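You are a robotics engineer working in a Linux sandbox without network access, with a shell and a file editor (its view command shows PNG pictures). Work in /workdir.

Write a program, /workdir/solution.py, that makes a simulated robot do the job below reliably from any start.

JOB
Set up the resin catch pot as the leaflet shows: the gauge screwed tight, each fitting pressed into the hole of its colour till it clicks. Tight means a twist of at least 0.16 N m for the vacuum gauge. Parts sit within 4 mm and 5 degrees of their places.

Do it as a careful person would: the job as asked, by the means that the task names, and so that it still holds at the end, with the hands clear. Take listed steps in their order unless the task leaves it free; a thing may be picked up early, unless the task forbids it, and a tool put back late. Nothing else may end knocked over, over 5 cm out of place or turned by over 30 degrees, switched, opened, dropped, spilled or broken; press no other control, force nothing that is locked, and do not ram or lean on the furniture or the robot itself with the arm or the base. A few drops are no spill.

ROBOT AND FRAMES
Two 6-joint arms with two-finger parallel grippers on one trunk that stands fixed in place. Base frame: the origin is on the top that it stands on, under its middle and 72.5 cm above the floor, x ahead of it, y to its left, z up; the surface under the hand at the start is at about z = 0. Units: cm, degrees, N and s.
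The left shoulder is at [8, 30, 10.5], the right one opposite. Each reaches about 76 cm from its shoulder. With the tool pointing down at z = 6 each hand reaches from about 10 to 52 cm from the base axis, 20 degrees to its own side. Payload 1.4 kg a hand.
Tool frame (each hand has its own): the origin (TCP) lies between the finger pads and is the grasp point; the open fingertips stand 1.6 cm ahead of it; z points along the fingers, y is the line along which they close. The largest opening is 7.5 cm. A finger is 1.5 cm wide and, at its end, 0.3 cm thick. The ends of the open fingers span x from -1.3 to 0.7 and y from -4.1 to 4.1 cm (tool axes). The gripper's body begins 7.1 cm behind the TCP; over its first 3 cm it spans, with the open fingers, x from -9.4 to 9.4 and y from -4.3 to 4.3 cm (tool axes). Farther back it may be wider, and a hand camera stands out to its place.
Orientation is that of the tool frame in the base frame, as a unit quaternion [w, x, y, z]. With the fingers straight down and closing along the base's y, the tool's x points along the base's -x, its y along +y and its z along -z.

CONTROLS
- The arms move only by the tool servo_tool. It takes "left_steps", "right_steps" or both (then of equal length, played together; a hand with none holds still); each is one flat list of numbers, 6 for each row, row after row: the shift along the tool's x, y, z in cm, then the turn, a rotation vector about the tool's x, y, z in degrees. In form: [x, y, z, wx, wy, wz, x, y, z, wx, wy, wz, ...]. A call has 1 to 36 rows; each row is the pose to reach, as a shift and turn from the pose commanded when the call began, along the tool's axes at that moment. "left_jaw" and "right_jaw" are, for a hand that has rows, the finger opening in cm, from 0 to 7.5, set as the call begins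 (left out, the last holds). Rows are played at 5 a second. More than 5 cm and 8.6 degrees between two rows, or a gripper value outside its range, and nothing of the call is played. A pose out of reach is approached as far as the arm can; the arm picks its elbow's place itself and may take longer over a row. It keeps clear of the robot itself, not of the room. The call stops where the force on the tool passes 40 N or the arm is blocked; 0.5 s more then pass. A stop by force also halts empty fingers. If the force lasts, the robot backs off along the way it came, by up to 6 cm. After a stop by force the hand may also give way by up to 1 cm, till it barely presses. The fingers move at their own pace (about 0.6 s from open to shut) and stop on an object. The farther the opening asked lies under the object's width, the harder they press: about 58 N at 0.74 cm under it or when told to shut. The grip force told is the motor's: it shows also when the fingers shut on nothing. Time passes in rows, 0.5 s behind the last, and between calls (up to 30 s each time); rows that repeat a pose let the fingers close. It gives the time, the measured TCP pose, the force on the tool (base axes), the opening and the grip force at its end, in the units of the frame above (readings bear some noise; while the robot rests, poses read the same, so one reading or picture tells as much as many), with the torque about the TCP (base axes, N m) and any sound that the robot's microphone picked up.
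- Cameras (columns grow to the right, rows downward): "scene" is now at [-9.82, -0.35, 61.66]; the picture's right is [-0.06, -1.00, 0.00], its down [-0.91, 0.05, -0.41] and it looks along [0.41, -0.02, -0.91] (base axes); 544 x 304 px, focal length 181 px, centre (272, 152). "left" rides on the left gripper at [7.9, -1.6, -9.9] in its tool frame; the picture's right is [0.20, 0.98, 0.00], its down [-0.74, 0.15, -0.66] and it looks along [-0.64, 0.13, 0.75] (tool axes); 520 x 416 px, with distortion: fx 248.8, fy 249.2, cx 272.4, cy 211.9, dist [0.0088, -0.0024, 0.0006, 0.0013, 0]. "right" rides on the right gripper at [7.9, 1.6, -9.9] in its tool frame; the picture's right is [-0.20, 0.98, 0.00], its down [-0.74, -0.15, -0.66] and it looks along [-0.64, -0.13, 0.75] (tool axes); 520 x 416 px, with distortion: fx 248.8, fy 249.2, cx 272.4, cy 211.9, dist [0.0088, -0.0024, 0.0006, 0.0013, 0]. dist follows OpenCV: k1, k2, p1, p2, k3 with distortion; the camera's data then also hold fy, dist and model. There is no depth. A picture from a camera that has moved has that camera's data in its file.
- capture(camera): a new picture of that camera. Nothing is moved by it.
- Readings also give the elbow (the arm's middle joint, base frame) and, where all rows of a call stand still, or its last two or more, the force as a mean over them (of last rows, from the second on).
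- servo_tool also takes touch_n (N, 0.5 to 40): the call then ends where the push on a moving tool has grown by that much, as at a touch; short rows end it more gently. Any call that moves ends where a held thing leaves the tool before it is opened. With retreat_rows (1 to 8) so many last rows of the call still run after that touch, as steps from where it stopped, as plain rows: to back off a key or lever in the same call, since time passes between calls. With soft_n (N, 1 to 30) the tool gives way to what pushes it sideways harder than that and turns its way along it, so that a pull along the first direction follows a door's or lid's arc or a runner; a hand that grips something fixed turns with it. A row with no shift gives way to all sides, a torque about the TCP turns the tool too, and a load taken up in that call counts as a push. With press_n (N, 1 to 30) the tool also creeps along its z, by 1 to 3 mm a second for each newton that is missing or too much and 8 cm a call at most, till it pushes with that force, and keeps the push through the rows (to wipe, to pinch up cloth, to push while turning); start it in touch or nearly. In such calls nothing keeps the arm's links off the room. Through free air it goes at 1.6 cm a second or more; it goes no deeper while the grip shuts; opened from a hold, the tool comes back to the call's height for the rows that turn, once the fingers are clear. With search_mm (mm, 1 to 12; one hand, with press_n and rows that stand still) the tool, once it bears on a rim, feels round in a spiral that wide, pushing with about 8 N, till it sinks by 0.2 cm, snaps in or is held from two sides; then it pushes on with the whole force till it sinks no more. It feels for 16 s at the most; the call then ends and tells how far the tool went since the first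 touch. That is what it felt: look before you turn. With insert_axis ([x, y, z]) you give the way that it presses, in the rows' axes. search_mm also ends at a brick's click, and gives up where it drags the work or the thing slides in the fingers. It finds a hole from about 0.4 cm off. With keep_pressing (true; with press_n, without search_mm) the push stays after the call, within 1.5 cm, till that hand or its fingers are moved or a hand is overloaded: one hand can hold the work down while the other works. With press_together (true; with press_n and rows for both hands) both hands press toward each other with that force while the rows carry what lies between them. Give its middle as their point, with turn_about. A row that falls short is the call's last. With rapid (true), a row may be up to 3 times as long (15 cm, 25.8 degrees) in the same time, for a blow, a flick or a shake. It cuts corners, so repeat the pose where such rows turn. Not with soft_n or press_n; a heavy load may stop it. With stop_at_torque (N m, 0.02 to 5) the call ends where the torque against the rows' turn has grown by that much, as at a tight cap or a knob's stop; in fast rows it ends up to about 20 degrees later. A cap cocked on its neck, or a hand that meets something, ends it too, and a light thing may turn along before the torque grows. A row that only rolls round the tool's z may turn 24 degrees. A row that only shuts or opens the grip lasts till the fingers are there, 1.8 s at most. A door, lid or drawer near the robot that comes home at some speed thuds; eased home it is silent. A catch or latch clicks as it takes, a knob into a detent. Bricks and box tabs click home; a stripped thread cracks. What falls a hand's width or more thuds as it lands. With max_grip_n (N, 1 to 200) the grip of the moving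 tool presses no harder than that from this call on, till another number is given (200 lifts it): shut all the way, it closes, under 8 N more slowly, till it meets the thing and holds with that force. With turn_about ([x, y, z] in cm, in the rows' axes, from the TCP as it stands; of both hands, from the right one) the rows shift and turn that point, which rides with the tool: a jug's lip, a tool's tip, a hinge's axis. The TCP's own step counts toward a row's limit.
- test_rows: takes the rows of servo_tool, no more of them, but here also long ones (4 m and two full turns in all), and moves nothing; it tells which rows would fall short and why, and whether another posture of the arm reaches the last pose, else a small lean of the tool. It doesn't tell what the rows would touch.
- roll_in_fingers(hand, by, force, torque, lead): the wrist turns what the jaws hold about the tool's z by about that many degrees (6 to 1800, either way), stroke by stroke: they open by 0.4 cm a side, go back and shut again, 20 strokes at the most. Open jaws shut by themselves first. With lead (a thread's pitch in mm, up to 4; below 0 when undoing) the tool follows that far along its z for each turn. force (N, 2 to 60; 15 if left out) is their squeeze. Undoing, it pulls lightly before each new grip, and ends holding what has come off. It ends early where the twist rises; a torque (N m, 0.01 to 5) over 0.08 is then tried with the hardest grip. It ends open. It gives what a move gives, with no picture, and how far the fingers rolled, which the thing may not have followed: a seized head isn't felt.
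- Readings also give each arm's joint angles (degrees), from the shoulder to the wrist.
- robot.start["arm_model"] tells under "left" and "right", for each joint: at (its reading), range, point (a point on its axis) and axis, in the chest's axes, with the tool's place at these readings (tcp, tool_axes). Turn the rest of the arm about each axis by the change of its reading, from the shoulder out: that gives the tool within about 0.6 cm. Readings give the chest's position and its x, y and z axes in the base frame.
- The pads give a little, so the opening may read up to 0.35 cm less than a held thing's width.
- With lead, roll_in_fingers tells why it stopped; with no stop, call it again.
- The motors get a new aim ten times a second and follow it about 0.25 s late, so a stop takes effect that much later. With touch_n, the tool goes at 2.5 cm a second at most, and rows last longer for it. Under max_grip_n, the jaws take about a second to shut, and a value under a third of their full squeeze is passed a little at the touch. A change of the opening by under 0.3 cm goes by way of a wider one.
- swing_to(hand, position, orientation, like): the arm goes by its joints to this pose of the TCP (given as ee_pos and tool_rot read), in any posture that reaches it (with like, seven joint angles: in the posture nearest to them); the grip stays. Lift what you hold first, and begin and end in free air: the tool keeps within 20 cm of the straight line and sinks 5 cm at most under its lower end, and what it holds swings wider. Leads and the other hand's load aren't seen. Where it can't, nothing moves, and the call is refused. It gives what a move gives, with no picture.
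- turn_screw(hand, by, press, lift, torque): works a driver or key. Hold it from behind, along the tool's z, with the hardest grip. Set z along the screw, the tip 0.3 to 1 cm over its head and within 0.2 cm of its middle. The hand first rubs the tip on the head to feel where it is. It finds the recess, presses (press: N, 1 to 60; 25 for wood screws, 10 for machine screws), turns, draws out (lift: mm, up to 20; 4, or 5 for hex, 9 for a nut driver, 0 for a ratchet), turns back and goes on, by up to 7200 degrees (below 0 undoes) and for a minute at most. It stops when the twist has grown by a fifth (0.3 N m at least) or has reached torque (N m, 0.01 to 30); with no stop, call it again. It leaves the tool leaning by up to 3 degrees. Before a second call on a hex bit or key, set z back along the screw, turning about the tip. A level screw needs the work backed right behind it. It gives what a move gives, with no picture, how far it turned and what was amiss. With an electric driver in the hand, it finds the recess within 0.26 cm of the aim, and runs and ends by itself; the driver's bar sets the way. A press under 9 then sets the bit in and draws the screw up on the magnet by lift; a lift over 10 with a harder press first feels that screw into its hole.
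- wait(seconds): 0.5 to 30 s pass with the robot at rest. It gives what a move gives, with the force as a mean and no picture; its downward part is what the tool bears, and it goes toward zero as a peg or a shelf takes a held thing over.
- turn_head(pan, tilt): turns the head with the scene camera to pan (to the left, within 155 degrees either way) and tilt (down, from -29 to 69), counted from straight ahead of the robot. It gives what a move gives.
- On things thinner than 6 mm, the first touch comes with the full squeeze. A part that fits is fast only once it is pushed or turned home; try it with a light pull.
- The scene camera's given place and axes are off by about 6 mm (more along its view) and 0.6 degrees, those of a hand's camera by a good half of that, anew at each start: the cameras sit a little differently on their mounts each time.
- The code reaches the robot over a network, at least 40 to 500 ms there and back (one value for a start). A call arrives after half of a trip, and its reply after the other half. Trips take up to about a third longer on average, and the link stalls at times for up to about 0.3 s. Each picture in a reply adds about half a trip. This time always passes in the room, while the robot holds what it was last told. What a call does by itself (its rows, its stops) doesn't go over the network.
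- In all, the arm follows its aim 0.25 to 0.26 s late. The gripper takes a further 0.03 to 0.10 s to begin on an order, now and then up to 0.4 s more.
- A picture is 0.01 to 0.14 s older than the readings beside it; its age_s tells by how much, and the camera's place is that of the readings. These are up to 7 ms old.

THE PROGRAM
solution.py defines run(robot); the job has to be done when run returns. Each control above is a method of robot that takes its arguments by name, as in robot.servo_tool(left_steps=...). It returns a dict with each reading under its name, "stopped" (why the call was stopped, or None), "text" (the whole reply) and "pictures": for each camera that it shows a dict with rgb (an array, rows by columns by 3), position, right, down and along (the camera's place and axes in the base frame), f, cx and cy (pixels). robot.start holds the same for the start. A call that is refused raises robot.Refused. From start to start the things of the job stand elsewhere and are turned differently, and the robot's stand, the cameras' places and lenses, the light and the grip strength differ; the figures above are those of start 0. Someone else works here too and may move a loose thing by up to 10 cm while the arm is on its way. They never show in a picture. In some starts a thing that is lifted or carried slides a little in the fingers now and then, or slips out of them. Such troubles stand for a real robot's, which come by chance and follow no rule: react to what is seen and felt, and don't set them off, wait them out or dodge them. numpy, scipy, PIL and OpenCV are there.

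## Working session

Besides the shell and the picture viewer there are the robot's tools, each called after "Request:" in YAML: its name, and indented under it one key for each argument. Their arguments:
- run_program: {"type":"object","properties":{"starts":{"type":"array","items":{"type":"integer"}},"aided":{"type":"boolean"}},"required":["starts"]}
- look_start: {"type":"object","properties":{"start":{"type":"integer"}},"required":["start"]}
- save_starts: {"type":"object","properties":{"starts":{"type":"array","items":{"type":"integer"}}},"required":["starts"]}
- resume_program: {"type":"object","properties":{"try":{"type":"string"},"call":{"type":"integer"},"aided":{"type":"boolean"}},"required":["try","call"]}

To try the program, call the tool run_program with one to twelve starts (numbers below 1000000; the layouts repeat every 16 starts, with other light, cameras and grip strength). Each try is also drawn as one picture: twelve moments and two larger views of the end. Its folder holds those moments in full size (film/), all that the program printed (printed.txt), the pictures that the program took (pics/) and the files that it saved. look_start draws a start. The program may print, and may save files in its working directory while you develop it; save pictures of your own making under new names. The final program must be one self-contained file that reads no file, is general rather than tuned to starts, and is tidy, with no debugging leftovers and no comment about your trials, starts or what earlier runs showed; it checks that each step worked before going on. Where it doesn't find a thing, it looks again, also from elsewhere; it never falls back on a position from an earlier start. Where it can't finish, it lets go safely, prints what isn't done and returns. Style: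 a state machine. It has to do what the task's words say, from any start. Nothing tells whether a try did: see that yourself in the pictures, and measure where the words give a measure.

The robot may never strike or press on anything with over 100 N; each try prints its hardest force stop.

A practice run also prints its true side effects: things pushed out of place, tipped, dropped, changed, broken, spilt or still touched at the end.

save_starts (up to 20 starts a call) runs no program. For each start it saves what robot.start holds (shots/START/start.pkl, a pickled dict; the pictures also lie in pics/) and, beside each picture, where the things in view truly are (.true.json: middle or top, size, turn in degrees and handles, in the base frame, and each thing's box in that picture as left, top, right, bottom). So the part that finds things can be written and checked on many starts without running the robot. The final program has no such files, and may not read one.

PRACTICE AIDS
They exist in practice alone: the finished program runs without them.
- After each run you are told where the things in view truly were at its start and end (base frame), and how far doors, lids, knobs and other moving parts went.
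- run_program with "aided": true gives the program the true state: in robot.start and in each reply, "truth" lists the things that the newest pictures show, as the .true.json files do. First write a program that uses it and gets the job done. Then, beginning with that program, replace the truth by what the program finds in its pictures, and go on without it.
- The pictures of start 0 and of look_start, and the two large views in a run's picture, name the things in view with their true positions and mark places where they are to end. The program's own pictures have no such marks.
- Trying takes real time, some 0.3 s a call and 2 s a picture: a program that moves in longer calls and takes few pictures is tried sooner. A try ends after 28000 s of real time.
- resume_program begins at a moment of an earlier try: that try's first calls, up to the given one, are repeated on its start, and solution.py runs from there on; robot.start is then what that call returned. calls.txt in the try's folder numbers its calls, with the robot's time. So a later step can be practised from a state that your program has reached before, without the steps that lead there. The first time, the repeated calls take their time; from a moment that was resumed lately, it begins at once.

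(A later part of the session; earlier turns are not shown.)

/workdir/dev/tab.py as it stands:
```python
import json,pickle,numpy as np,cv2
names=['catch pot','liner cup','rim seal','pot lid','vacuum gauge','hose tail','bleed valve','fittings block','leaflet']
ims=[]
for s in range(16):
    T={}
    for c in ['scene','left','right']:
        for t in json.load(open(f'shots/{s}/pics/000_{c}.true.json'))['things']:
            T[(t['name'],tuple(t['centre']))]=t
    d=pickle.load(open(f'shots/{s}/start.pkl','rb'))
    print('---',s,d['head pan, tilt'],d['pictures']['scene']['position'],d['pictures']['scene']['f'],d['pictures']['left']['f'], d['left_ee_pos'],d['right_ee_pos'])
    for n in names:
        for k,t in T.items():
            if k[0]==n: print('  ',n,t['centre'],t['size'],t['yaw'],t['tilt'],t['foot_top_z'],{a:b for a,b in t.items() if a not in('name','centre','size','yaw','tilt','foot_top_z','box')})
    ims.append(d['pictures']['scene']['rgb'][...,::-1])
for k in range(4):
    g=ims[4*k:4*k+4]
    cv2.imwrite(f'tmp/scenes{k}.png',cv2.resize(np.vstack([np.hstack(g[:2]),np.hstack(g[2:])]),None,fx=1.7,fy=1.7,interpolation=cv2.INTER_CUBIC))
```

```bash
cd /workdir && cat src/50_find.py src/55_bench.py; cat dev/hooks.py dev/e2.py dev/ut.py dev/det.py dev/cal.py dev/ed.py
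```

```text
# ---------------------------------------------------------------- finding things

def tint_masks(rgb):
    """For each colour by which a thing is spotted, how well each pixel shows it (0 to 255)."""
    hue, saturation, value = cv2.split(cv2.cvtColor(cv2.GaussianBlur(rgb.astype(np.float32), (0, 0), 0.6), cv2.COLOR_RGB2HSV))
    light = value / np.percentile(value, 60)

    def rising(values, low, high):
        return np.clip((values - low) / (high - low), 0, 1)

    def hued(middle, spread, least):
        return (rising(np.abs(wrapped(hue - middle)), 1.5 * spread, spread) * rising(saturation, 0.6 * least, least)
                * rising(light, 0.15, 0.3))

    shade = np.log(value + 20)
    masks = {"red": hued(4, 11, 0.5), "blue": hued(221, 9, 0.58), "yellow": hued(49, 7, 0.5),
             "paper": hued(46, 20, 0.11) * rising(saturation, 0.42, 0.33),
             "black or white": rising(light, 0.55, 0.4) + rising(light, 1.15, 1.35) * rising(saturation, 0.16, 0.1),
             "edge": rising(np.hypot(cv2.Sobel(shade, -1, 1, 0), cv2.Sobel(shade, -1, 0, 1)), 0.1, 0.5),
             "bare": (np.maximum(hued(205, 30, 0.01), rising(saturation, 0.1, 0.06)) * rising(saturation, 0.5, 0.4)
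                      * rising(light, 0.4, 0.55))}
    return {name: (255 * mask).astype(np.uint8) for name, mask in masks.items()}


def ring(tint, radius, height, weight):
    """Marks (tint, offset from the thing's core, weight) spread round a circle."""
    count = int(4 + 4 * radius)
    return [(tint, radius * level(360.0 * index / count) + height * UP, weight / count) for index in range(count)]


MARKS = {
    POT: (ring("edge", 6.3, POT_RIM, 1.0) + ring("edge", 2.5, 1.3, 0.4) + ring("edge", 4.8, POT_RIM, -0.6)
          + ring("edge", 8.2, POT_RIM, -0.4) + ring("red", 6.3, POT_RIM, -1.5)),
    LID: [(tint, HOLES[name] + point, 0.4 * weight) for name, colour in ((VALVE, "yellow"), (RED_TAIL, "red"), (BLUE_TAIL, "blue"))
          for tint, point, weight in ring(colour, 1.05, LID_FACE, 1.0) + ring(colour, 2.4, LID_FACE, -1.5)]
         + ring("edge", 1.2, 2.5, 0.3) + ring("red", 6.8, LID_FACE, -1.0),
    SEAL: ring("red", 6.55, 1.1, 1.0) + ring("red", 4.5, 1.1, -1.0),
    CUP: ring("paper", 1.7, 0.0, 1.0) + ring("paper", 5.0, 0.0, -0.8),
    GAUGE: ring("black or white", 1.2, 0.0, 1.0) + ring("black or white", 4.2, 0.0, -1.0),
    VALVE: ring("yellow", 0.5, 0.0, 1.0) + ring("yellow", 3.0, 0.0, -2.0),
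    RED_TAIL: ring("red", 0.5, 0.0, 1.0) + ring("red", 3.3, 0.0, -2.0),
    BLUE_TAIL: ring("blue", 0.5, 0.0, 1.0) + ring("blue", 3.3, 0.0, -2.0),
}
REST_TILTS = {POT: [0], LID: [0], SEAL: [0], CUP: [0, 84.3, 180], GAUGE: [0, 60, 90, 180], VALVE: [0, 73, 90, 180],
              RED_TAIL: [0, 90, 180], BLUE_TAIL: [0, 90, 180]}


def mark_scores(name, views, height, step):
    """For each place of the table how well the views show a thing's marks with its core at a height, and its best yaw."""
    plans = {}
    for tint, rise in {(tint, point[2]) for tint, point, _ in MARKS[name]}:
        grid, total, count = table_grid(step, height + rise), 0.0, 1e-3
        for view in views:
            pixels = view.project(grid)
            framed = view.frames(pixels)
            total, count = total + framed * (sample(view.tints[tint], pixels) / 255), count + framed
        plans[tint, rise] = cv2.GaussianBlur((total / count).astype(np.float32), (0, 0), 0.7)
    yaws = np.arange(0.0, 360, 10 if name == LID else 360)
    scores = np.array([sum(weight * np.roll(plans[tint, point[2]], np.round(-(rot_z(yaw) @ point)[:2] / step).astype(int), (0, 1))
                           for tint, point, weight in MARKS[name]) for yaw in yaws])
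    return scores.max(0), yaws[scores.argmax(0)]


def guesses(name, views, floor, allowed, step=0.35):
    """Yields, for the likeliest places on a level first, the ways in which a thing may rest there."""
    shape, grid = SHAPES[name], table_grid(step, floor)
    maps = {tilt: mark_scores(name, views, shape.rest(floor * UP, tilt).at(shape.core)[2], step) for tilt in REST_TILTS[name]}
    best = np.max([scores for scores, _ in maps.values()], 0) * allowed(grid)
    while best.max() > 0.12:
        near, poses = norm(grid - grid.reshape(-1, 3)[best.argmax()], axis=-1) < 3, []
        for tilt, (scores, yaws) in maps.items():
            peak = scores[near].argmax()
            poses += [shape.rest(grid[near][peak], tilt, yaw)
                      for yaw in (np.arange(0.0, 360, 45) if 0 < tilt < 180 else [yaws[near][peak]])]
        best[near] = 0
        yield poses


def best_views(name, pose, views, count):
    """The views that show a thing largest and most wholly."""
    shape = SHAPES[name]
    points = pose.at(shape.middle) + shape.radius * np.vstack([level(np.arange(0.0, 360, 45)), 0 * UP])
    worth = [view.scale(points[-1]) * np.mean(view.frames(view.project(points), 6) & ~view.hides(points, name)) ** 2 for view in views]
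    return [views[index] for index in np.argsort(worth)[::-1][:count] if worth[index] > 0]


def overall(shares, views, pose):
    """One share for all views, in which the sharper ones count more."""
    weights = np.array([view.scale(pose.p) for view in views]) * ~np.isnan(shares)
    return np.nansum(weights * shares) / (weights.sum() + 1e-6)


def identify(name, starts, views):
    """Tries several resting poses of a thing; gives the best one, fitted, and its share of edges."""
    shape, fits = SHAPES[name], []
    for start in starts:
        pose, shares = fit_pose(shape, views, start, resting(name, start), 1.0)
        fits.append((pose, overall(shares, views, pose)))
        if fits[0][1] > 0.85 and max(view.scale(pose.p) for view in views) > 7:
            break
    pose = max(fits, key=lambda fit: fit[1] + 0.04 * (fit[0].R[2, 2] > 0.9))[0]
    pose, shares = fit_pose(shape, views, pose, resting(name, pose), 0.4)
    log("identify", name, pose.at(shape.middle), pose.R[:, 2], shares, np.sort([fit[1] for fit in fits])[-3:])  #DBG
    return pose, overall(shares, views, pose)
# ---------------------------------------------------------------- what stands where

POSTS = [((0.0, 0.0), 4.5, 40.0), ((6.0, 30.0), 5.5, 15.0), ((6.0, -30.0), 5.5, 15.0)]     # mast and arm feet: place, radius, height
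MAT_COLOUR = np.array([0.89, 1.0, 1.11])
SEEN, SURE = 0.45, 0.62                              # shares of its edges by which a thing may be there, and is


def leaflet_heights(cloud, grid):
    """The leaflet and the wall behind it as heights over the table, from the points that were seen on them."""
    cloud, heights = cloud[(cloud[:, 2] > 1.5) & (cloud[:, 0] > 35) & (np.abs(cloud[:, 1]) < 42)], np.zeros(grid.shape[:2])
    if len(cloud) < 30:
        return heights
    terms = np.column_stack([np.ones(len(cloud)), cloud[:, 1:]])
    trios = np.random.default_rng(0).integers(len(cloud), size=(300, 3))
    planes = (np.linalg.pinv(terms[trios]) @ cloud[trios, :1])[..., 0]
    agree = (np.abs(planes @ terms.T - cloud[:, 0]) < 0.5) & (planes[:, 2:] > 0.2) & (planes[:, 2:] < 1.2)
    sheet = agree[agree.sum(1).argmax()]
    if sheet.sum() >= 20:
        foot, slant, lean = np.linalg.lstsq(terms[sheet], cloud[sheet, 0], rcond=None)[0]
        right, left = np.percentile(cloud[sheet, 1], [0.3, 99.7])
        border = np.clip(42.5 - (left - right), 1.5, 4.0)
        rise = (grid[..., 0] + 0.4 - foot - slant * grid[..., 1]) / lean
        heights = np.clip(rise, 0, 27.5) * (grid[..., 1] > right - border) * (grid[..., 1] < left + border)
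        behind = cloud[~sheet & (cloud[:, 0] > foot + 15), 0]
        if len(behind) >= 10:
            heights[grid[..., 0] > np.median(behind) - 1] = 40
    return heights


class Bench:
    """The poses of the job's things, and a map of all else that stands on the table."""
    CELL = 0.6

    def __init__(self):
        self.things = {}
        self.balance = {}
        self.grid = table_grid(self.CELL)
        self.heights = self.field = None

    def from_things(self, points, skip=(), most=6.0):
        """Distance of points from the nearest of the job's things."""
        gap = np.full(points.shape[:-1], most)
        for name, pose in self.things.items():
            if name not in skip:
                shape = SHAPES[name]
                near = norm(points - pose.at(shape.middle), axis=-1) < most + np.hypot(shape.radius, shape.height / 2)
                gap[near] = np.minimum(gap[near], shape.distance(pose.local(points[near])))
        return gap

    def from_fixtures(self, points):
        """Distance of points from the mapped surroundings and the robot's own posts."""
        cells = np.moveaxis((points - self.grid[0, 0]) / self.CELL, -1, 0)
        gap = ndimage.map_coordinates(self.field, cells, order=1, mode="nearest")
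        for place, radius, height in POSTS:
            gap = np.minimum(gap, np.maximum(norm(points[..., :2] - place, axis=-1) - radius, points[..., 2] - height))
        return gap

    def set_heights(self, heights):
        filled = np.arange(0, 34, self.CELL) < heights[..., None]
        outside, within = ndimage.distance_transform_edt(~filled), ndimage.distance_transform_edt(filled)
        self.heights, self.field = heights, np.where(filled, 0.5 - within, outside - 0.5) * self.CELL

    def chart_room(self, views, cloud):
        """Takes each camera's colour cast from the mat, and maps the tall surroundings."""
        middle = self.grid[(np.abs(self.grid[..., 0] - 28) < 20) & (np.abs(self.grid[..., 1]) < 32)][None]
        for side in {view.side for view in views}:
            colours = [sample(view.rgb, view.project(middle))[view.frames(view.project(middle))] for view in views if view.side == side]
            colours = np.vstack(colours) + 1.0
            self.balance[side] = MAT_COLOUR / np.median(colours / colours[:, 1:2], 0)
        self.set_heights(leaflet_heights(cloud, self.grid))

    def chart_clutter(self, views):
        """Maps whatever else hides the bare mat from all sides."""
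        solid, heights = np.ones(self.heights.shape, bool), np.zeros(self.heights.shape)
        for height in np.arange(0.0, 9.0):
            solid &= self.from_things(self.grid + height * UP) > 0.7
        for height in np.arange(1, 5) * self.CELL:
            bare = np.zeros(solid.shape)
            for view in views:
                pixels = view.project(self.grid + height * UP)
                bare += view.frames(pixels) & (sample(cv2.erode(view.tints["bare"], np.ones((3, 3))), pixels) > 128)
            solid = ndimage.binary_opening(solid & (ndimage.median_filter(bare, 3) < 2), np.ones((3, 3)))
            heights[solid] = height + self.CELL / 2
        self.set_heights(np.maximum(self.heights, heights))

    def open_table(self, spots):
        return (self.from_things(spots + UP) > 0.9) & (self.from_fixtures(spots) > 0)

    def find(self, name, views, floor=0.0, allowed=None):
        """Searches views for a thing on a level and notes its pose; tells whether it was found."""
        self.things.pop(name, None)
        best, found = SEEN, None
        for starts in itertools.islice(guesses(name, views, floor, allowed or self.open_table), 4):
            pose, share = identify(name, starts, best_views(name, starts[0], views, 3) or views[:1])
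            if share > best:
                best, found = share, pose
            if share > SURE:
                break
        if found:
            self.things[name] = found
        return found is not None
import pickle as _pk, builtins as _bi, traceback as _tb
np.set_printoptions(precision=2,suppress=True,linewidth=220)
_REC=[]; _T=[0.0]; _LOGF=['log.txt']; _KEEP={}
def log(*a):
    with open(_LOGF[0],'a') as f: _bi.print(f'[{len(_REC)} {_T[0]:.0f}s]',*[round(float(x),2) if isinstance(x,(float,np.floating)) else x for x in a],file=f)
def print(*a): log('PRINT',*a)
class _Spy:
    def __init__(s,r): s._r=r; s.start=r.start; s.Refused=r.Refused
    def __getattr__(s,n):
        f=getattr(s._r,n)
        def g(**k):
            try: d=f(**k)
            except s.Refused as e: _REC.append((n,k,str(e))); log('REFUSED',n,e); raise
            _REC.append((n,k,d)); _T[0]=d.get('time_s',_T[0])
            ex=[l for l in d['text'].splitlines() if not l.startswith(('time_s','left_','right_','chest','head pan','taken','left joints allow','right joints allow'))]
            if ex or d['stopped']: log('REPLY',n,d['stopped'],ex)
            return d
        return g
def truth_of(d,name): return [t for t in d.get('truth',[]) if t['name']==name]
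_run=run
def run(robot):
    try: _run(_Spy(robot))
    except Exception: log(_tb.format_exc()); _bi.print(_tb.format_exc()[-600:]); raise
    finally:
        _pk.dump((robot.start,_REC),open('rec.pkl','wb')); _pk.dump(_KEEP,open('keep.pkl','wb'))
PARKED = np.array([-37, -4, -3, -18, 0, 0])
SURVEY = np.array([[-35, -37, 42, -37, 35, -57], [-25, 11, -7, -11, 21, -72], [53, -22, 25, -9, -17, -85], [51, -4, 21, -8, 21, -58], [51, 32, -53, -11, -18, -72], [84, -9, 24, -54, -22, -6], [102, -31, 36, -20, -44, 23], [45, 34, -47, -18, 27, 80], [38, 36, -37, -24, 24, 92], [-20, 15, -7, -6, 9, 83], [-9, -37, 22, -27, -13, 57]])
def run(robot):
    arms=[Arm(robot,s) for s in SIDE]
    for a in arms:
        a.sweep(np.array([0,-5,3,-23,0,0.]),jaw=0.3); a.fix_aim()
    for a in arms:
        for q in SURVEY*a.mirror:
            a.sweep(q); q0=a.q; a.look(); log('err',q0-q,a.q-q0,a.lag.T.ravel())
        a.sweep(PARKED*a.mirror)
    robot.turn_head(pan=0,tilt=55); views=[View(robot.capture(camera='scene')['pictures']['scene'])]
import sys,pickle,glob,json,time
sys.path.insert(0,'/workdir/dev')
import lib
from lib import *
from builtins import print
from mont import mont
lib.log=lambda *a: print(*a)
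def unpack(d):
    v=View.__new__(View)
    for k,x in d.items(): setattr(v,k,Pose(*x) if isinstance(x,tuple) else unpack(x) if isinstance(x,dict) else x)
    return v
def crop(v,c,rad,size=460,img=None,flip=True):
    u=v.project(np.array(c,float)); r=rad*v.focal[0]/v.pose.local(np.array(c,float))[2]; s=size/(2*r)*(-1 if flip and v.side else 1)
    M=np.array([[s,0,size/2-s*u[0]],[0,s,size/2-s*u[1]]])
    return cv2.warpAffine(v.rgb[...,::-1] if img is None else img,M,(size,size),flags=cv2.INTER_CUBIC),M
def dots(im,M,px,col=(0,255,0),r=1):
    for p in np.reshape(px,(-1,2))@M[:,:2].T+M[:,2]:
        if np.all(np.abs(p)<1e4): cv2.circle(im,(int(p[0]*16),int(p[1]*16)),int(r*16),col,-1,cv2.LINE_AA,4)
def out(ims,cols,scale=1,labels=None,name='a'): cv2.imwrite(f'/workdir/tmp/{name}.png',mont(ims,cols,scale,labels))
class Fake:
    def __init__(s,start): s.start=start
    def capture(s,camera): return s.nxt
def replay_views(run):
    "all captures of a run as Views (uncalibrated arms)"
    import os
    if os.path.exists(run+'/rec.pkl'): start,rec=pickle.load(open(run+'/rec.pkl','rb')); rec=[r[2] for r in rec]
    else:
        rec=[r[4] for r in pickle.load(open(run+'/log.pkl','rb'))]; start=pickle.load(open('/workdir/shots/'+run.split('start')[-1]+'/start.pkl','rb'))
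    f=Fake(start); B=Bench(); arms={s:Arm(f,s,B) for s in SIDE}; V=[]
    for d in rec:
        if isinstance(d,str): continue
        if 'time_s' in d: [a.read(d) for a in arms.values()]
        for c in d['pictures']:
            f.nxt=d; V.append(View(d["pictures"][c],B) if c=='scene' else arms[c].look())
    return list(arms.values()),V
def show(v,shape,pose,size=300,zoom=1.15):
    im,M=crop(v,pose.at(shape.height/2*UP),zoom*np.hypot(shape.radius,shape.height/2),size)
    p,n,c=shape.edges(v,pose); dots(im,M,v.project(pose.p+p@pose.R.T),r=.6); return im
SETS=[0,1,2,3,5,7,9,10,12,13,14,15]
def load(s):
    arms,V,P,T,(r,o)=pickle.load(open(f'/workdir/cache/{s}.pkl','rb'))
    for L in T.values():
        for t in L:
            z=r*(t['centre'][0]+1j*t['centre'][1])+o; t['c']=np.array([z.real,z.imag,t['centre'][2]]); t['yaw']+=np.degrees(np.angle(r))
    def red(t):
        return np.median([sample(v.rgb,v.project(t['c'])[None,None])[0,0]@[1.,0,-1] for v in V if v.frames(v.project(t['c']))])
    tl=sorted(T['hose tail'],key=red); T[BLUE_TAIL],T[RED_TAIL]=[tl[0]],[tl[1]]
    return arms,V,P,T
from ut import *
LG=[]; lib.log=lambda *a:LG.append(a)
for s in map(int,sys.argv[1:]):
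    arms,V,P,T=load(s); line=''; b=Bench(); t=time.time()
    for v in V+arms: v.bench=b
    b.chart_room(V,P)
    def one(n,vs):
        LG.clear(); ok=b.find(n,vs); c=T[n][0]['c']; line=n.split()[-1][:3] if 'tail' not in n else n[:3]
        if not ok: return line+' NONE%s|'%[round(float(np.nanmean(l[4])),2) for l in LG]
        p=b.things[n]; e=norm(p.at(SHAPES[n].middle)-c); tl=angle_between(p.R[:,2],UP)
        return line+' %.1f%s%s %d|'%(e,' TILT%d'%tl if abs(tl-T[n][0]['tilt'])>5 else '',' n%d'%len(LG) if len(LG)>1 else '',100*max(np.nanmean(l[4]) for l in LG))
    line=''.join(one(n,V) for n in MARKS); b.chart_clutter(V); print(s,line,'%.0fs'%(time.time()-t),b.balance['left'])
    pickle.dump(b,open(f'/workdir/cache/b{s}.pkl','wb')); keep=dict(b.things); line=''
    for n in MARKS: line+=one(n,V[-1:]); b.things=dict(keep)
    print('  sc',line)
from ut import *
lib.log=lambda *a:None
def truth_list(run):
    start,rec=pickle.load(open(run+'/rec.pkl','rb')); T={}
    for t in rec[-1][2]['truth']: T.setdefault(t['name'],[]).append(t)
    return T
for s in sys.argv[2:]:
    run=f'/workdir/runs/{sys.argv[1]}_start{s}'; arms,V=replay_views(run); t=time.time(); c=Calibration(V,arms); P=c.solve(); T=truth_list(run)
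    for a in arms: a.robot=None
    mis=c.pose_misfit(c.values).reshape(-1,6); A=[];B=[];S=[]
    for n in (POT,CUP,SEAL,LID,GAUGE,VALVE):
        t0=T[n][0]
        if t0['tilt']: continue
        p=Pose(np.array(t0['centre'][:2]+[0.]),rot_z(t0['yaw']+90.)); sh=SHAPES[n]
        vs=sorted(V,key=lambda v:-len(sh.edges(v,p)[0])/norm(v.pose.p-p.p)**.5)[:3]
        q,sc=max([fit_pose(sh,vs,p,reach=r) for r in (.8,2)],key=lambda x:x[1])
        if sc>.55: A.append(p.p[0]+1j*p.p[1]); B.append(q.p[0]+1j*q.p[1]); S.append(q.p[2])
    A=np.array(A);B=np.array(B); r=np.vdot(A-A.mean(),B-B.mean()); r/=abs(r); o=B.mean()-r*A.mean()
    print(s,'%.0fs'%(time.time()-t),'table',c.dbg[0],'minobs',c.dbg[3],'mis',mis.std(0),'max %.1f'%abs(mis).max(),'frame %.1f %.1f %.1f'%(o.real,o.imag,np.degrees(np.angle(r))),'res',abs(r*A+o-B),'z',np.array(S))
    for v in V: v.__dict__.pop('cues',None)
    pickle.dump((arms,V,P,T,(r,o)),open(f'/workdir/cache/{s}.pkl','wb'))
def sub(f,a,b):
    f='/workdir/'+f; s=open(f).read(); assert a in s,(f,a); open(f,'w').write(s.replace(a,b))
def cut(f,a,b,new):
    f='/workdir/'+f; s=open(f).read(); i=s.index(a); j=s.index(b,i) if b else len(s); open(f,'w').write(s[:i]+new+s[j:])
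```

View /workdir/start0/pics/000_scene.png

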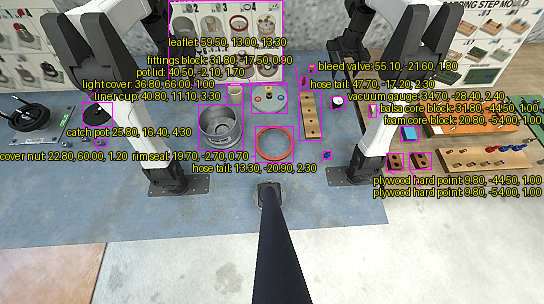

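```bash
cd /workdir && python3 dev/tab.py; ls runs/009_start0 runs/009_start0/film; cat runs/009_start0/printed.txt | head; cat dev/mont.py
```

```text
--- 0 [-3.2, 66.0] [-9.82 -0.35 61.66] 181.3 248.8 [40.04, 29.27, 11.56] [39.94, -29.34, 12.3]
   catch pot [25.8, 16.4, 4.3] [15.0, 15.0, 8.5] -88.0 0 [0.0, 8.5] {}
   liner cup [40.8, 11.1, 3.3] [5.6, 5.5, 6.6] -144.0 0 [0.0, 6.6] {}
   rim seal [19.7, -2.7, 0.7] [14.2, 14.2, 1.4] 24.0 0 [0.0, 1.4] {}
   pot lid [40.5, -2.1, 1.7] [14.8, 14.8, 3.3] -88.0 0 [0.0, 3.3] {}
   vacuum gauge [34.7, -28.4, 2.4] [4.4, 4.4, 4.8] -71.0 0 [0.0, 4.8] {}
   hose tail [47.7, -17.2, 2.3] [2.0, 2.0, 4.5] -96.0 0 [0.0, 4.5] {}
   hose tail [13.3, -20.9, 2.3] [2.0, 2.0, 4.5] -79.0 0 [0.0, 4.5] {}
   bleed valve [55.1, -21.6, 1.8] [2.2, 2.2, 3.5] 9.0 0 [0.0, 3.5] {}
   fittings block [31.8, -17.5, 0.9] [5.6, 22.0, 1.8] -90.0 0 [0.0, 1.8] {}
   leaflet [59.5, 13.0, 13.3] [42.0, 19.3, 26.5] -90.0 0 [0.0, 26.5] {}
--- 1 [2.5, 60.6] [-9.13  0.3  62.27] 194.5 248.8 [39.86, 29.2, 11.61] [39.88, -29.21, 12.25]
   catch pot [39.8, 15.9, 4.3] [15.0, 15.0, 8.5] -175.0 0 [0.0, 8.5] {}
   liner cup [15.7, 12.5, 3.3] [5.6, 5.5, 6.6] -42.0 0 [0.0, 6.6] {}
   rim seal [16.1, -7.1, 0.7] [14.2, 14.2, 1.4] 133.0 0 [0.0, 1.4] {}
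   pot lid [45.4, -1.5, 1.7] [14.8, 14.8, 3.3] -90.0 0 [0.0, 3.3] {}
   vacuum gauge [51.2, -30.9, 2.4] [4.4, 4.4, 4.8] -155.0 0 [0.0, 4.8] {}
   hose tail [50.4, -14.6, 2.3] [2.0, 2.0, 4.5] 155.0 0 [0.0, 4.5] {}
   hose tail [55.7, -22.4, 2.3] [2.0, 2.0, 4.5] -44.0 0 [0.0, 4.5] {}
   bleed valve [17.5, -24.5, 1.8] [2.2, 2.2, 3.5] -166.0 0 [0.0, 3.5] {}
   fittings block [36.8, -22.5, 0.9] [5.6, 22.0, 1.8] -90.0 0 [0.0, 1.8] {}
   leaflet [64.5, 8.0, 13.3] [42.0, 19.3, 26.5] -90.0 0 [0.0, 26.5] {}
--- 2 [-10.3, 52.1] [-8.28 -1.41 63.36] 185.7 248.8 [39.91, 29.28, 11.36] [40.08, -29.33, 12.18]
   catch pot [18.5, 12.8, 4.3] [15.0, 15.0, 8.5] -28.0 0 [0.0, 8.5] {}
   liner cup [35.6, 20.0, 3.3] [5.6, 5.5, 6.6] 106.0 0 [0.0, 6.6] {}
   rim seal [17.5, -10.5, 0.7] [14.2, 14.2, 1.4] 155.0 0 [0.0, 1.4] {}
   pot lid [46.3, -18.0, 1.7] [14.8, 14.8, 3.3] -90.0 0 [0.0, 3.3] {}
   vacuum gauge [24.0, -26.2, 2.4] [4.4, 4.4, 4.8] 74.0 0 [0.0, 4.8] {}
   hose tail [30.6, -41.5, 1.0] [2.0, 2.0, 4.5] 178.0 90 [-0.2, 2.2] {}
   hose tail [51.6, -34.0, 2.3] [2.0, 2.0, 4.5] -172.0 0 [0.0, 4.5] {}
   bleed valve [46.1, -3.8, 1.8] [2.2, 2.2, 3.5] -178.0 0 [0.0, 3.5] {}
   fittings block [35.9, -33.8, 0.9] [5.6, 22.0, 1.8] -91.0 0 [0.0, 1.8] {}
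   leaflet [64.5, -2.0, 13.3] [42.0, 19.3, 26.5] -90.0 0 [0.0, 26.5] {}
--- 3 [6.4, 50.9] [-8.06  0.89 63.54] 188.1 248.8 [39.93, 29.21, 10.89] [39.9, -29.17, 12.17]
   catch pot [37.6, 19.4, 4.3] [15.0, 15.0, 8.5] -1.0 0 [0.0, 8.5] {}
   liner cup [13.0, 15.6, 3.3] [5.6, 5.5, 6.6] 43.0 0 [0.0, 6.6] {}
   rim seal [29.2, -5.2, 0.7] [14.2, 14.2, 1.4] -93.0 0 [0.0, 1.4] {}
   pot lid [46.3, -3.0, 1.7] [14.8, 14.8, 3.3] -90.0 0 [0.0, 3.3] {}
   vacuum gauge [62.2, -20.3, 2.4] [4.4, 4.4, 4.8] 71.0 0 [0.0, 4.8] {}
   hose tail [49.7, 12.6, 2.3] [2.0, 2.0, 4.5] -38.0 0 [0.0, 4.5] {}
   hose tail [9.9, 5.0, 2.3] [2.0, 2.0, 4.5] -3.0 0 [0.0, 4.5] {}
   bleed valve [36.9, -31.5, 1.8] [2.2, 2.2, 3.5] -3.0 0 [0.0, 3.5] {}
   fittings block [36.8, -17.5, 0.9] [5.6, 22.0, 1.8] -90.0 0 [0.0, 1.8] {}
   leaflet [65.3, 11.7, 13.3] [42.0, 19.3, 26.5] -90.0 0 [0.0, 26.5] {}
--- 4 [9.1, 62.3] [-9.42  1.05 62.07] 195.9 248.8 [40.02, 29.2, 11.6] [39.94, -29.25, 12.34]
   catch pot [37.3, 15.1, 4.3] [15.0, 15.0, 8.5] -173.0 0 [0.0, 8.5] {}
   liner cup [22.2, 6.0, 3.3] [5.6, 5.5, 6.6] -111.0 0 [0.0, 6.6] {}
   rim seal [24.1, -8.4, 0.7] [14.2, 14.2, 1.4] -15.0 0 [0.0, 1.4] {}
   pot lid [44.5, -7.6, 1.7] [14.8, 14.8, 3.3] -86.0 0 [0.0, 3.3] {}
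   vacuum gauge [49.1, -23.4, 2.4] [4.4, 4.4, 4.8] -72.0 0 [0.0, 4.8] {}
   hose tail [30.4, -33.1, 2.3] [2.0, 2.0, 4.5] 75.0 0 [0.0, 4.5] {}
   hose tail [14.1, -23.0, 2.3] [2.0, 2.0, 4.5] 5.0 0 [0.0, 4.5] {}
   bleed valve [18.4, -28.6, 1.8] [2.2, 2.2, 3.5] 41.0 0 [0.0, 3.5] {}
   fittings block [36.3, -22.9, 0.9] [5.6, 22.0, 1.8] -92.0 0 [0.0, 1.8] {}
   leaflet [64.4, 11.5, 13.3] [42.0, 19.3, 26.5] -91.0 0 [0.0, 26.5] {}
--- 5 [-8.2, 55.1] [-8.55 -1.08 62.97] 237.7 248.8 [39.82, 29.26, 11.57] [39.91, -29.28, 12.25]
   catch pot [41.8, 7.5, 4.3] [15.0, 15.0, 8.5] 87.0 0 [0.0, 8.5] {}
   liner cup [27.2, 3.6, 3.3] [5.6, 5.5, 6.6] -79.0 0 [0.0, 6.6] {}
   rim seal [20.6, -10.0, 0.7] [14.2, 14.2, 1.4] 88.0 0 [0.0, 1.4] {}
   pot lid [44.4, -12.2, 1.7] [14.8, 14.8, 3.3] -95.0 0 [0.0, 3.3] {}
   vacuum gauge [58.1, -29.3, 2.4] [4.4, 4.4, 4.8] 155.0 0 [0.0, 4.8] {}
   hose tail [50.8, -26.3, 2.3] [2.0, 2.0, 4.5] 59.0 0 [0.0, 4.5] {}
   hose tail [25.9, 12.1, 2.3] [2.0, 2.0, 4.5] -116.0 0 [0.0, 4.5] {}
   bleed valve [29.9, -34.2, 1.8] [2.2, 2.2, 3.5] -113.0 0 [0.0, 3.5] {}
   fittings block [36.8, -27.5, 0.9] [5.6, 22.0, 1.8] -90.0 0 [0.0, 1.8] {}
   leaflet [64.6, 7.1, 13.3] [42.0, 19.3, 26.5] -90.0 0 [0.0, 26.5] {}
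--- 6 [6.6, 57.0] [-8.73  0.85 62.73] 243.0 248.8 [39.76, 29.16, 11.62] [40.0, -29.24, 12.23]
   catch pot [32.8, 17.0, 4.3] [15.0, 15.0, 8.5] -90.0 0 [0.0, 8.5] {}
   liner cup [28.0, 31.6, 3.3] [5.6, 5.5, 6.6] -40.0 0 [0.0, 6.6] {}
   rim seal [15.7, 1.7, 0.7] [14.2, 14.2, 1.4] -95.0 0 [0.0, 1.4] {}
   pot lid [41.2, -0.1, 1.7] [14.8, 14.8, 3.3] -91.0 0 [0.0, 3.3] {}
   vacuum gauge [48.4, -23.2, 2.4] [4.4, 4.4, 4.8] -65.0 0 [0.0, 4.8] {}
   hose tail [22.7, -10.4, 2.3] [2.0, 2.0, 4.5] -35.0 0 [0.0, 4.5] {}
   hose tail [28.4, -8.3, 2.3] [2.0, 2.0, 4.5] 33.0 0 [0.0, 4.5] {}
   bleed valve [47.0, -14.8, 1.8] [2.2, 2.2, 3.5] -97.0 0 [0.0, 3.5] {}
   fittings block [31.8, -17.5, 0.9] [5.6, 22.0, 1.8] -90.0 0 [0.0, 1.8] {}
   leaflet [59.6, 14.5, 13.3] [42.0, 19.3, 26.5] -90.0 0 [0.0, 26.5] {}
--- 7 [11.1, 61.9] [-9.19  1.33 61.72] 244.2 248.8 [39.99, 29.25, 11.55] [39.98, -29.23, 12.26]
   catch pot [37.5, 15.8, 4.3] [15.0, 15.0, 8.5] -110.0 0 [0.0, 8.5] {}
   liner cup [33.1, 34.0, 3.3] [5.6, 5.5, 6.6] 36.0 0 [0.0, 6.6] {}
   rim seal [20.5, -3.7, 0.7] [14.2, 14.2, 1.4] -82.0 0 [0.0, 1.4] {}
   pot lid [41.3, -3.0, 1.7] [14.8, 14.8, 3.3] -90.0 0 [0.0, 3.3] {}
   vacuum gauge [25.9, -28.1, 2.4] [4.4, 4.4, 4.8] 79.0 0 [0.0, 4.8] {}
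   hose tail [18.4, 9.4, 2.3] [2.0, 2.0, 4.5] -50.0 0 [0.0, 4.5] {}
   hose tail [46.7, -16.6, 2.3] [2.0, 2.0, 4.5] -52.0 0 [0.0, 4.5] {}
   bleed valve [7.9, -12.2, 1.8] [2.2, 2.2, 3.5] -91.0 0 [0.0, 3.5] {}
   fittings block [31.8, -17.5, 0.9] [5.6, 22.0, 1.8] -90.0 0 [0.0, 1.8] {}
   leaflet [59.5, 13.0, 13.3] [42.0, 19.3, 26.5] -90.0 0 [0.0, 26.5] {}
--- 8 [8.0, 53.7] [-8.38  1.06 63.16] 209.9 248.8 [39.77, 29.29, 11.53] [39.9, -29.29, 12.2]
   catch pot [26.0, 16.3, 4.3] [15.0, 15.0, 8.5] 96.0 0 [0.0, 8.5] {}
   liner cup [28.8, 29.3, 3.3] [5.6, 5.5, 6.6] 174.0 0 [0.0, 6.6] {}
   rim seal [24.8, -8.0, 0.7] [14.2, 14.2, 1.4] -90.0 0 [0.0, 1.4] {}
   pot lid [41.0, -5.6, 1.7] [14.8, 14.8, 3.3] -91.0 0 [0.0, 3.3] {}
   vacuum gauge [37.8, -21.3, 2.4] [4.4, 4.4, 4.8] 101.0 0 [0.0, 4.8] {}
   hose tail [50.1, -30.5, 2.3] [2.0, 2.0, 4.5] 166.0 0 [0.0, 4.5] {}
   hose tail [9.1, 9.5, 2.3] [2.0, 2.0, 4.5] -91.0 0 [0.0, 4.5] {}
   bleed valve [55.1, -25.7, 1.8] [2.2, 2.2, 3.5] 126.0 0 [0.0, 3.5] {}
   fittings block [24.9, -24.0, 0.9] [5.6, 22.0, 1.8] -89.0 0 [0.0, 1.8] {}
   leaflet [59.5, 8.0, 13.3] [42.0, 19.3, 26.5] -90.0 0 [0.0, 26.5] {}
--- 9 [-1.6, 62.7] [-9.38 -0.19 62.03] 206.4 248.8 [39.74, 29.27, 11.71] [39.89, -29.23, 12.3]
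   catch pot [32.8, 17.3, 4.3] [15.0, 15.0, 8.5] -127.0 0 [0.0, 8.5] {}
   liner cup [24.1, 34.8, 3.3] [5.6, 5.5, 6.6] -157.0 0 [0.0, 6.6] {}
   rim seal [22.3, -3.5, 0.7] [14.2, 14.2, 1.4] -95.0 0 [0.0, 1.4] {}
   pot lid [41.3, -3.0, 1.7] [14.8, 14.8, 3.3] -90.0 0 [0.0, 3.3] {}
   vacuum gauge [50.8, -13.7, 1.7] [4.4, 4.4, 4.8] -31.0 60 [-2.2, 5.5] {}
   hose tail [9.5, -11.4, 2.3] [2.0, 2.0, 4.5] -19.0 0 [0.0, 4.5] {}
   hose tail [38.3, -29.4, 2.3] [2.0, 2.0, 4.5] -135.0 0 [0.0, 4.5] {}
   bleed valve [16.4, 11.2, 1.8] [2.2, 2.2, 3.5] 124.0 0 [0.0, 3.5] {}
   fittings block [34.6, -18.5, 0.9] [5.6, 22.0, 1.8] -93.0 0 [0.0, 1.8] {}
   leaflet [59.8, 15.0, 13.3] [42.0, 19.3, 26.5] -91.0 0 [0.0, 26.5] {}
--- 10 [-22.6, 56.2] [-9.16 -2.85 62.83] 182.4 248.8 [39.82, 29.25, 10.77] [40.01, -29.31, 12.2]
   catch pot [30.7, 13.2, 4.3] [15.0, 15.0, 8.5] -125.0 0 [0.0, 8.5] {}
   liner cup [47.0, 19.5, 3.3] [5.6, 5.5, 6.6] -14.0 0 [0.0, 6.6] {}
   rim seal [28.0, -6.8, 0.7] [14.2, 14.2, 1.4] -90.0 0 [0.0, 1.4] {}
   pot lid [46.3, -8.0, 1.7] [14.8, 14.8, 3.3] -90.0 0 [0.0, 3.3] {}
   vacuum gauge [61.3, -22.6, 2.4] [4.4, 4.4, 4.8] 84.0 180 [0.0, 4.8] {}
   hose tail [13.9, -7.6, 2.3] [2.0, 2.0, 4.5] -142.0 0 [0.0, 4.5] {}
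   bleed valve [25.2, -20.2, 1.8] [2.2, 2.2, 3.5] 23.0 0 [0.0, 3.5] {}
   fittings block [41.7, -27.4, 0.9] [5.6, 22.0, 1.8] -68.0 0 [0.0, 1.8] {}
   leaflet [64.5, 8.0, 13.3] [42.0, 19.3, 26.5] -90.0 0 [0.0, 26.5] {}
--- 11 [10.0, 57.8] [-8.89  1.25 62.62] 215.5 248.8 [39.85, 29.22, 11.57] [39.97, -29.2, 12.27]
   catch pot [30.3, 19.0, 4.3] [15.0, 15.0, 8.5] -108.0 0 [0.0, 8.5] {}
   liner cup [8.0, 13.4, 3.3] [5.6, 5.5, 6.6] -143.0 0 [0.0, 6.6] {}
   rim seal [17.5, -6.6, 0.7] [14.2, 14.2, 1.4] 12.0 0 [0.0, 1.4] {}
   pot lid [36.3, -8.0, 1.7] [14.8, 14.8, 3.3] -90.0 0 [0.0, 3.3] {}
   vacuum gauge [54.1, -20.6, 2.4] [4.4, 4.4, 4.8] 46.0 0 [0.0, 4.8] {}
   hose tail [18.2, -32.5, 2.3] [2.0, 2.0, 4.5] 19.0 0 [0.0, 4.5] {}
   hose tail [18.1, 11.7, 2.3] [2.0, 2.0, 4.5] -92.0 0 [0.0, 4.5] {}
   bleed valve [45.0, -23.9, 1.8] [2.2, 2.2, 3.5] 125.0 0 [0.0, 3.5] {}
   fittings block [26.8, -22.5, 0.9] [5.6, 22.0, 1.8] -90.0 0 [0.0, 1.8] {}
   leaflet [55.1, 8.1, 13.3] [42.0, 19.3, 26.5] -90.0 0 [0.0, 26.5] {}
--- 12 [12.8, 65.5] [-9.91  1.39 61.71] 183.8 248.8 [39.82, 29.22, 11.55] [39.9, -29.28, 12.26]
   catch pot [38.1, 24.3, 4.3] [15.0, 15.0, 8.5] 93.0 0 [0.0, 8.5] {}
   liner cup [21.0, 18.0, 3.3] [5.6, 5.5, 6.6] -70.0 0 [0.0, 6.6] {}
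   rim seal [22.6, -2.8, 0.7] [14.2, 14.2, 1.4] -98.0 0 [0.0, 1.4] {}
   pot lid [46.3, -8.0, 1.7] [14.8, 14.8, 3.3] -90.0 0 [0.0, 3.3] {}
   vacuum gauge [29.2, -31.6, 2.4] [4.4, 4.4, 4.8] 152.0 0 [0.0, 4.8] {}
   hose tail [54.4, -29.3, 2.3] [2.0, 2.0, 4.5] -91.0 0 [0.0, 4.5] {}
   hose tail [39.0, 7.4, 2.3] [2.0, 2.0, 4.5] 2.0 0 [0.0, 4.5] {}
   bleed valve [35.2, -13.5, 1.8] [2.2, 2.2, 3.5] 81.0 180 [0.0, 3.5] {}
   fittings block [36.8, -22.5, 0.9] [5.6, 22.0, 1.8] -90.0 0 [0.0, 1.8] {}
   leaflet [64.5, 8.0, 13.3] [42.0, 19.3, 26.5] -90.0 0 [0.0, 26.5] {}
--- 13 [4.3, 57.6] [-8.77  0.54 62.65] 247.9 248.8 [39.68, 29.21, 11.73] [40.0, -29.23, 12.19]
   catch pot [36.8, 22.6, 4.3] [15.0, 15.0, 8.5] 18.0 0 [0.0, 8.5] {}
   liner cup [18.2, 14.1, 3.3] [5.6, 5.5, 6.6] -119.0 0 [0.0, 6.6] {}
   rim seal [18.6, -8.5, 0.7] [14.2, 14.2, 1.4] -104.0 0 [0.0, 1.4] {}
   pot lid [38.6, -1.4, 1.7] [14.8, 14.8, 3.3] -87.0 0 [0.0, 3.3] {}
   vacuum gauge [56.1, -13.5, 1.6] [4.4, 4.4, 4.8] 26.0 61 [-1.8, 5.1] {}
   hose tail [43.2, -31.2, 2.3] [2.0, 2.0, 4.5] 140.0 0 [0.0, 4.5] {}
   hose tail [32.0, -22.1, 2.3] [2.0, 2.0, 4.5] -159.0 0 [0.0, 4.5] {}
   bleed valve [37.6, -26.2, 1.8] [2.2, 2.2, 3.5] -136.0 0 [0.0, 3.5] {}
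   fittings block [42.7, -14.7, 0.9] [5.6, 22.0, 1.8] -88.0 0 [0.0, 1.8] {}
   leaflet [58.7, 12.9, 13.3] [42.0, 19.3, 26.5] -91.0 0 [0.0, 26.5] {}
--- 14 [-7.0, 52.9] [-8.27 -0.94 63.27] 241.2 248.8 [39.93, 29.18, 11.54] [40.08, -29.28, 12.24]
   catch pot [28.0, 13.6, 4.3] [15.0, 15.0, 8.5] -7.0 0 [0.0, 8.5] {}
   liner cup [45.3, 30.2, 3.3] [5.6, 5.5, 6.6] -136.0 0 [0.0, 6.6] {}
   rim seal [23.4, -6.0, 0.7] [14.2, 14.2, 1.4] -14.0 0 [0.0, 1.4] {}
   pot lid [44.0, -5.2, 1.7] [14.8, 14.8, 3.3] -96.0 0 [0.0, 3.3] {}
   vacuum gauge [26.6, -26.6, 2.4] [4.4, 4.4, 4.8] 75.0 0 [0.0, 4.8] {}
   hose tail [38.1, -35.5, 1.0] [2.0, 2.0, 4.5] 166.0 90 [-0.2, 2.2] {}
   hose tail [25.4, -18.3, 2.3] [2.0, 2.0, 4.5] 172.0 0 [0.0, 4.5] {}
   bleed valve [42.8, -19.0, 1.8] [2.2, 2.2, 3.5] -92.0 0 [0.0, 3.5] {}
   fittings block [39.3, -27.7, 0.9] [5.6, 22.0, 1.8] -102.0 0 [0.0, 1.8] {}
   leaflet [64.4, 6.2, 13.3] [42.0, 19.3, 26.5] -90.0 0 [0.0, 26.5] {}
--- 15 [-11.7, 56.8] [-8.81 -1.49 62.75] 195.9 248.8 [39.96, 29.21, 11.67] [39.91, -29.26, 12.33]
   catch pot [26.8, 26.6, 4.3] [15.0, 15.0, 8.5] -30.0 0 [0.0, 8.5] {}
   liner cup [26.5, 10.7, 3.3] [5.6, 5.5, 6.6] -99.0 0 [0.0, 6.6] {}
   rim seal [29.8, -18.0, 0.7] [14.2, 14.2, 1.4] -90.0 0 [0.0, 1.4] {}
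   pot lid [46.2, -19.6, 1.7] [14.8, 14.8, 3.3] -90.0 0 [0.0, 3.3] {}
   vacuum gauge [23.3, -36.1, 2.4] [4.4, 4.4, 4.8] -165.0 0 [0.0, 4.8] {}
   hose tail [58.6, -38.7, 2.3] [2.0, 2.0, 4.5] -93.0 0 [0.0, 4.5] {}
   hose tail [23.8, -6.7, 2.3] [2.0, 2.0, 4.5] -95.0 0 [0.0, 4.5] {}
   bleed valve [39.8, -45.9, 1.8] [2.2, 2.2, 3.5] 20.0 0 [0.0, 3.5] {}
   fittings block [35.2, -33.1, 0.9] [5.6, 22.0, 1.8] -90.0 0 [0.0, 1.8] {}
   leaflet [64.5, -2.0, 13.3] [42.0, 19.3, 26.5] -90.0 0 [0.0, 26.5] {}
runs/009_start0:
calls.txt
film
film.png
keep.pkl
log.txt
pics
printed.txt
rec.pkl
solution.py

runs/009_start0/film:
00_0s.png
01_5s.png
02_17s.png
03_24s.png
04_38s.png
05_46s.png
06_61s.png
07_68s.png
08_82s.png
09_90s.png
10_95s.png
11_96s.png
import sys,cv2,numpy as np
# mont.py out cols scale rot files...
def mont(ims,cols,scale=1,labels=None):
    H=max(i.shape[0] for i in ims); W=max(i.shape[1] for i in ims)
    o=[]
    for k,i in enumerate(ims):
        c=np.zeros((H,W,3),np.uint8); c[:i.shape[0],:i.shape[1]]=i
        if scale!=1: c=cv2.resize(c,None,fx=scale,fy=scale,interpolation=cv2.INTER_CUBIC if scale>1 else cv2.INTER_AREA)
        if labels: cv2.putText(c,str(labels[k]),(3,13),0,0.45,(0,0,0),3); cv2.putText(c,str(labels[k]),(3,13),0,0.45,(0,255,255),1)
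        o.append(c)
    while len(o)%cols: o.append(o[0]*0)
    return np.vstack([np.hstack(o[k:k+cols]) for k in range(0,len(o),cols)])
if __name__=='__main__':
    out,cols,scale,rot=sys.argv[1],int(sys.argv[2]),float(sys.argv[3]),int(sys.argv[4])
    fs=sys.argv[5:]; ims=[cv2.imread(f) for f in fs]
    if rot: ims=[i[::-1,::-1] for i in ims]
    cv2.imwrite(out,mont(ims,cols,scale,[f.split('/')[-1][:-4] for f in fs]))
```

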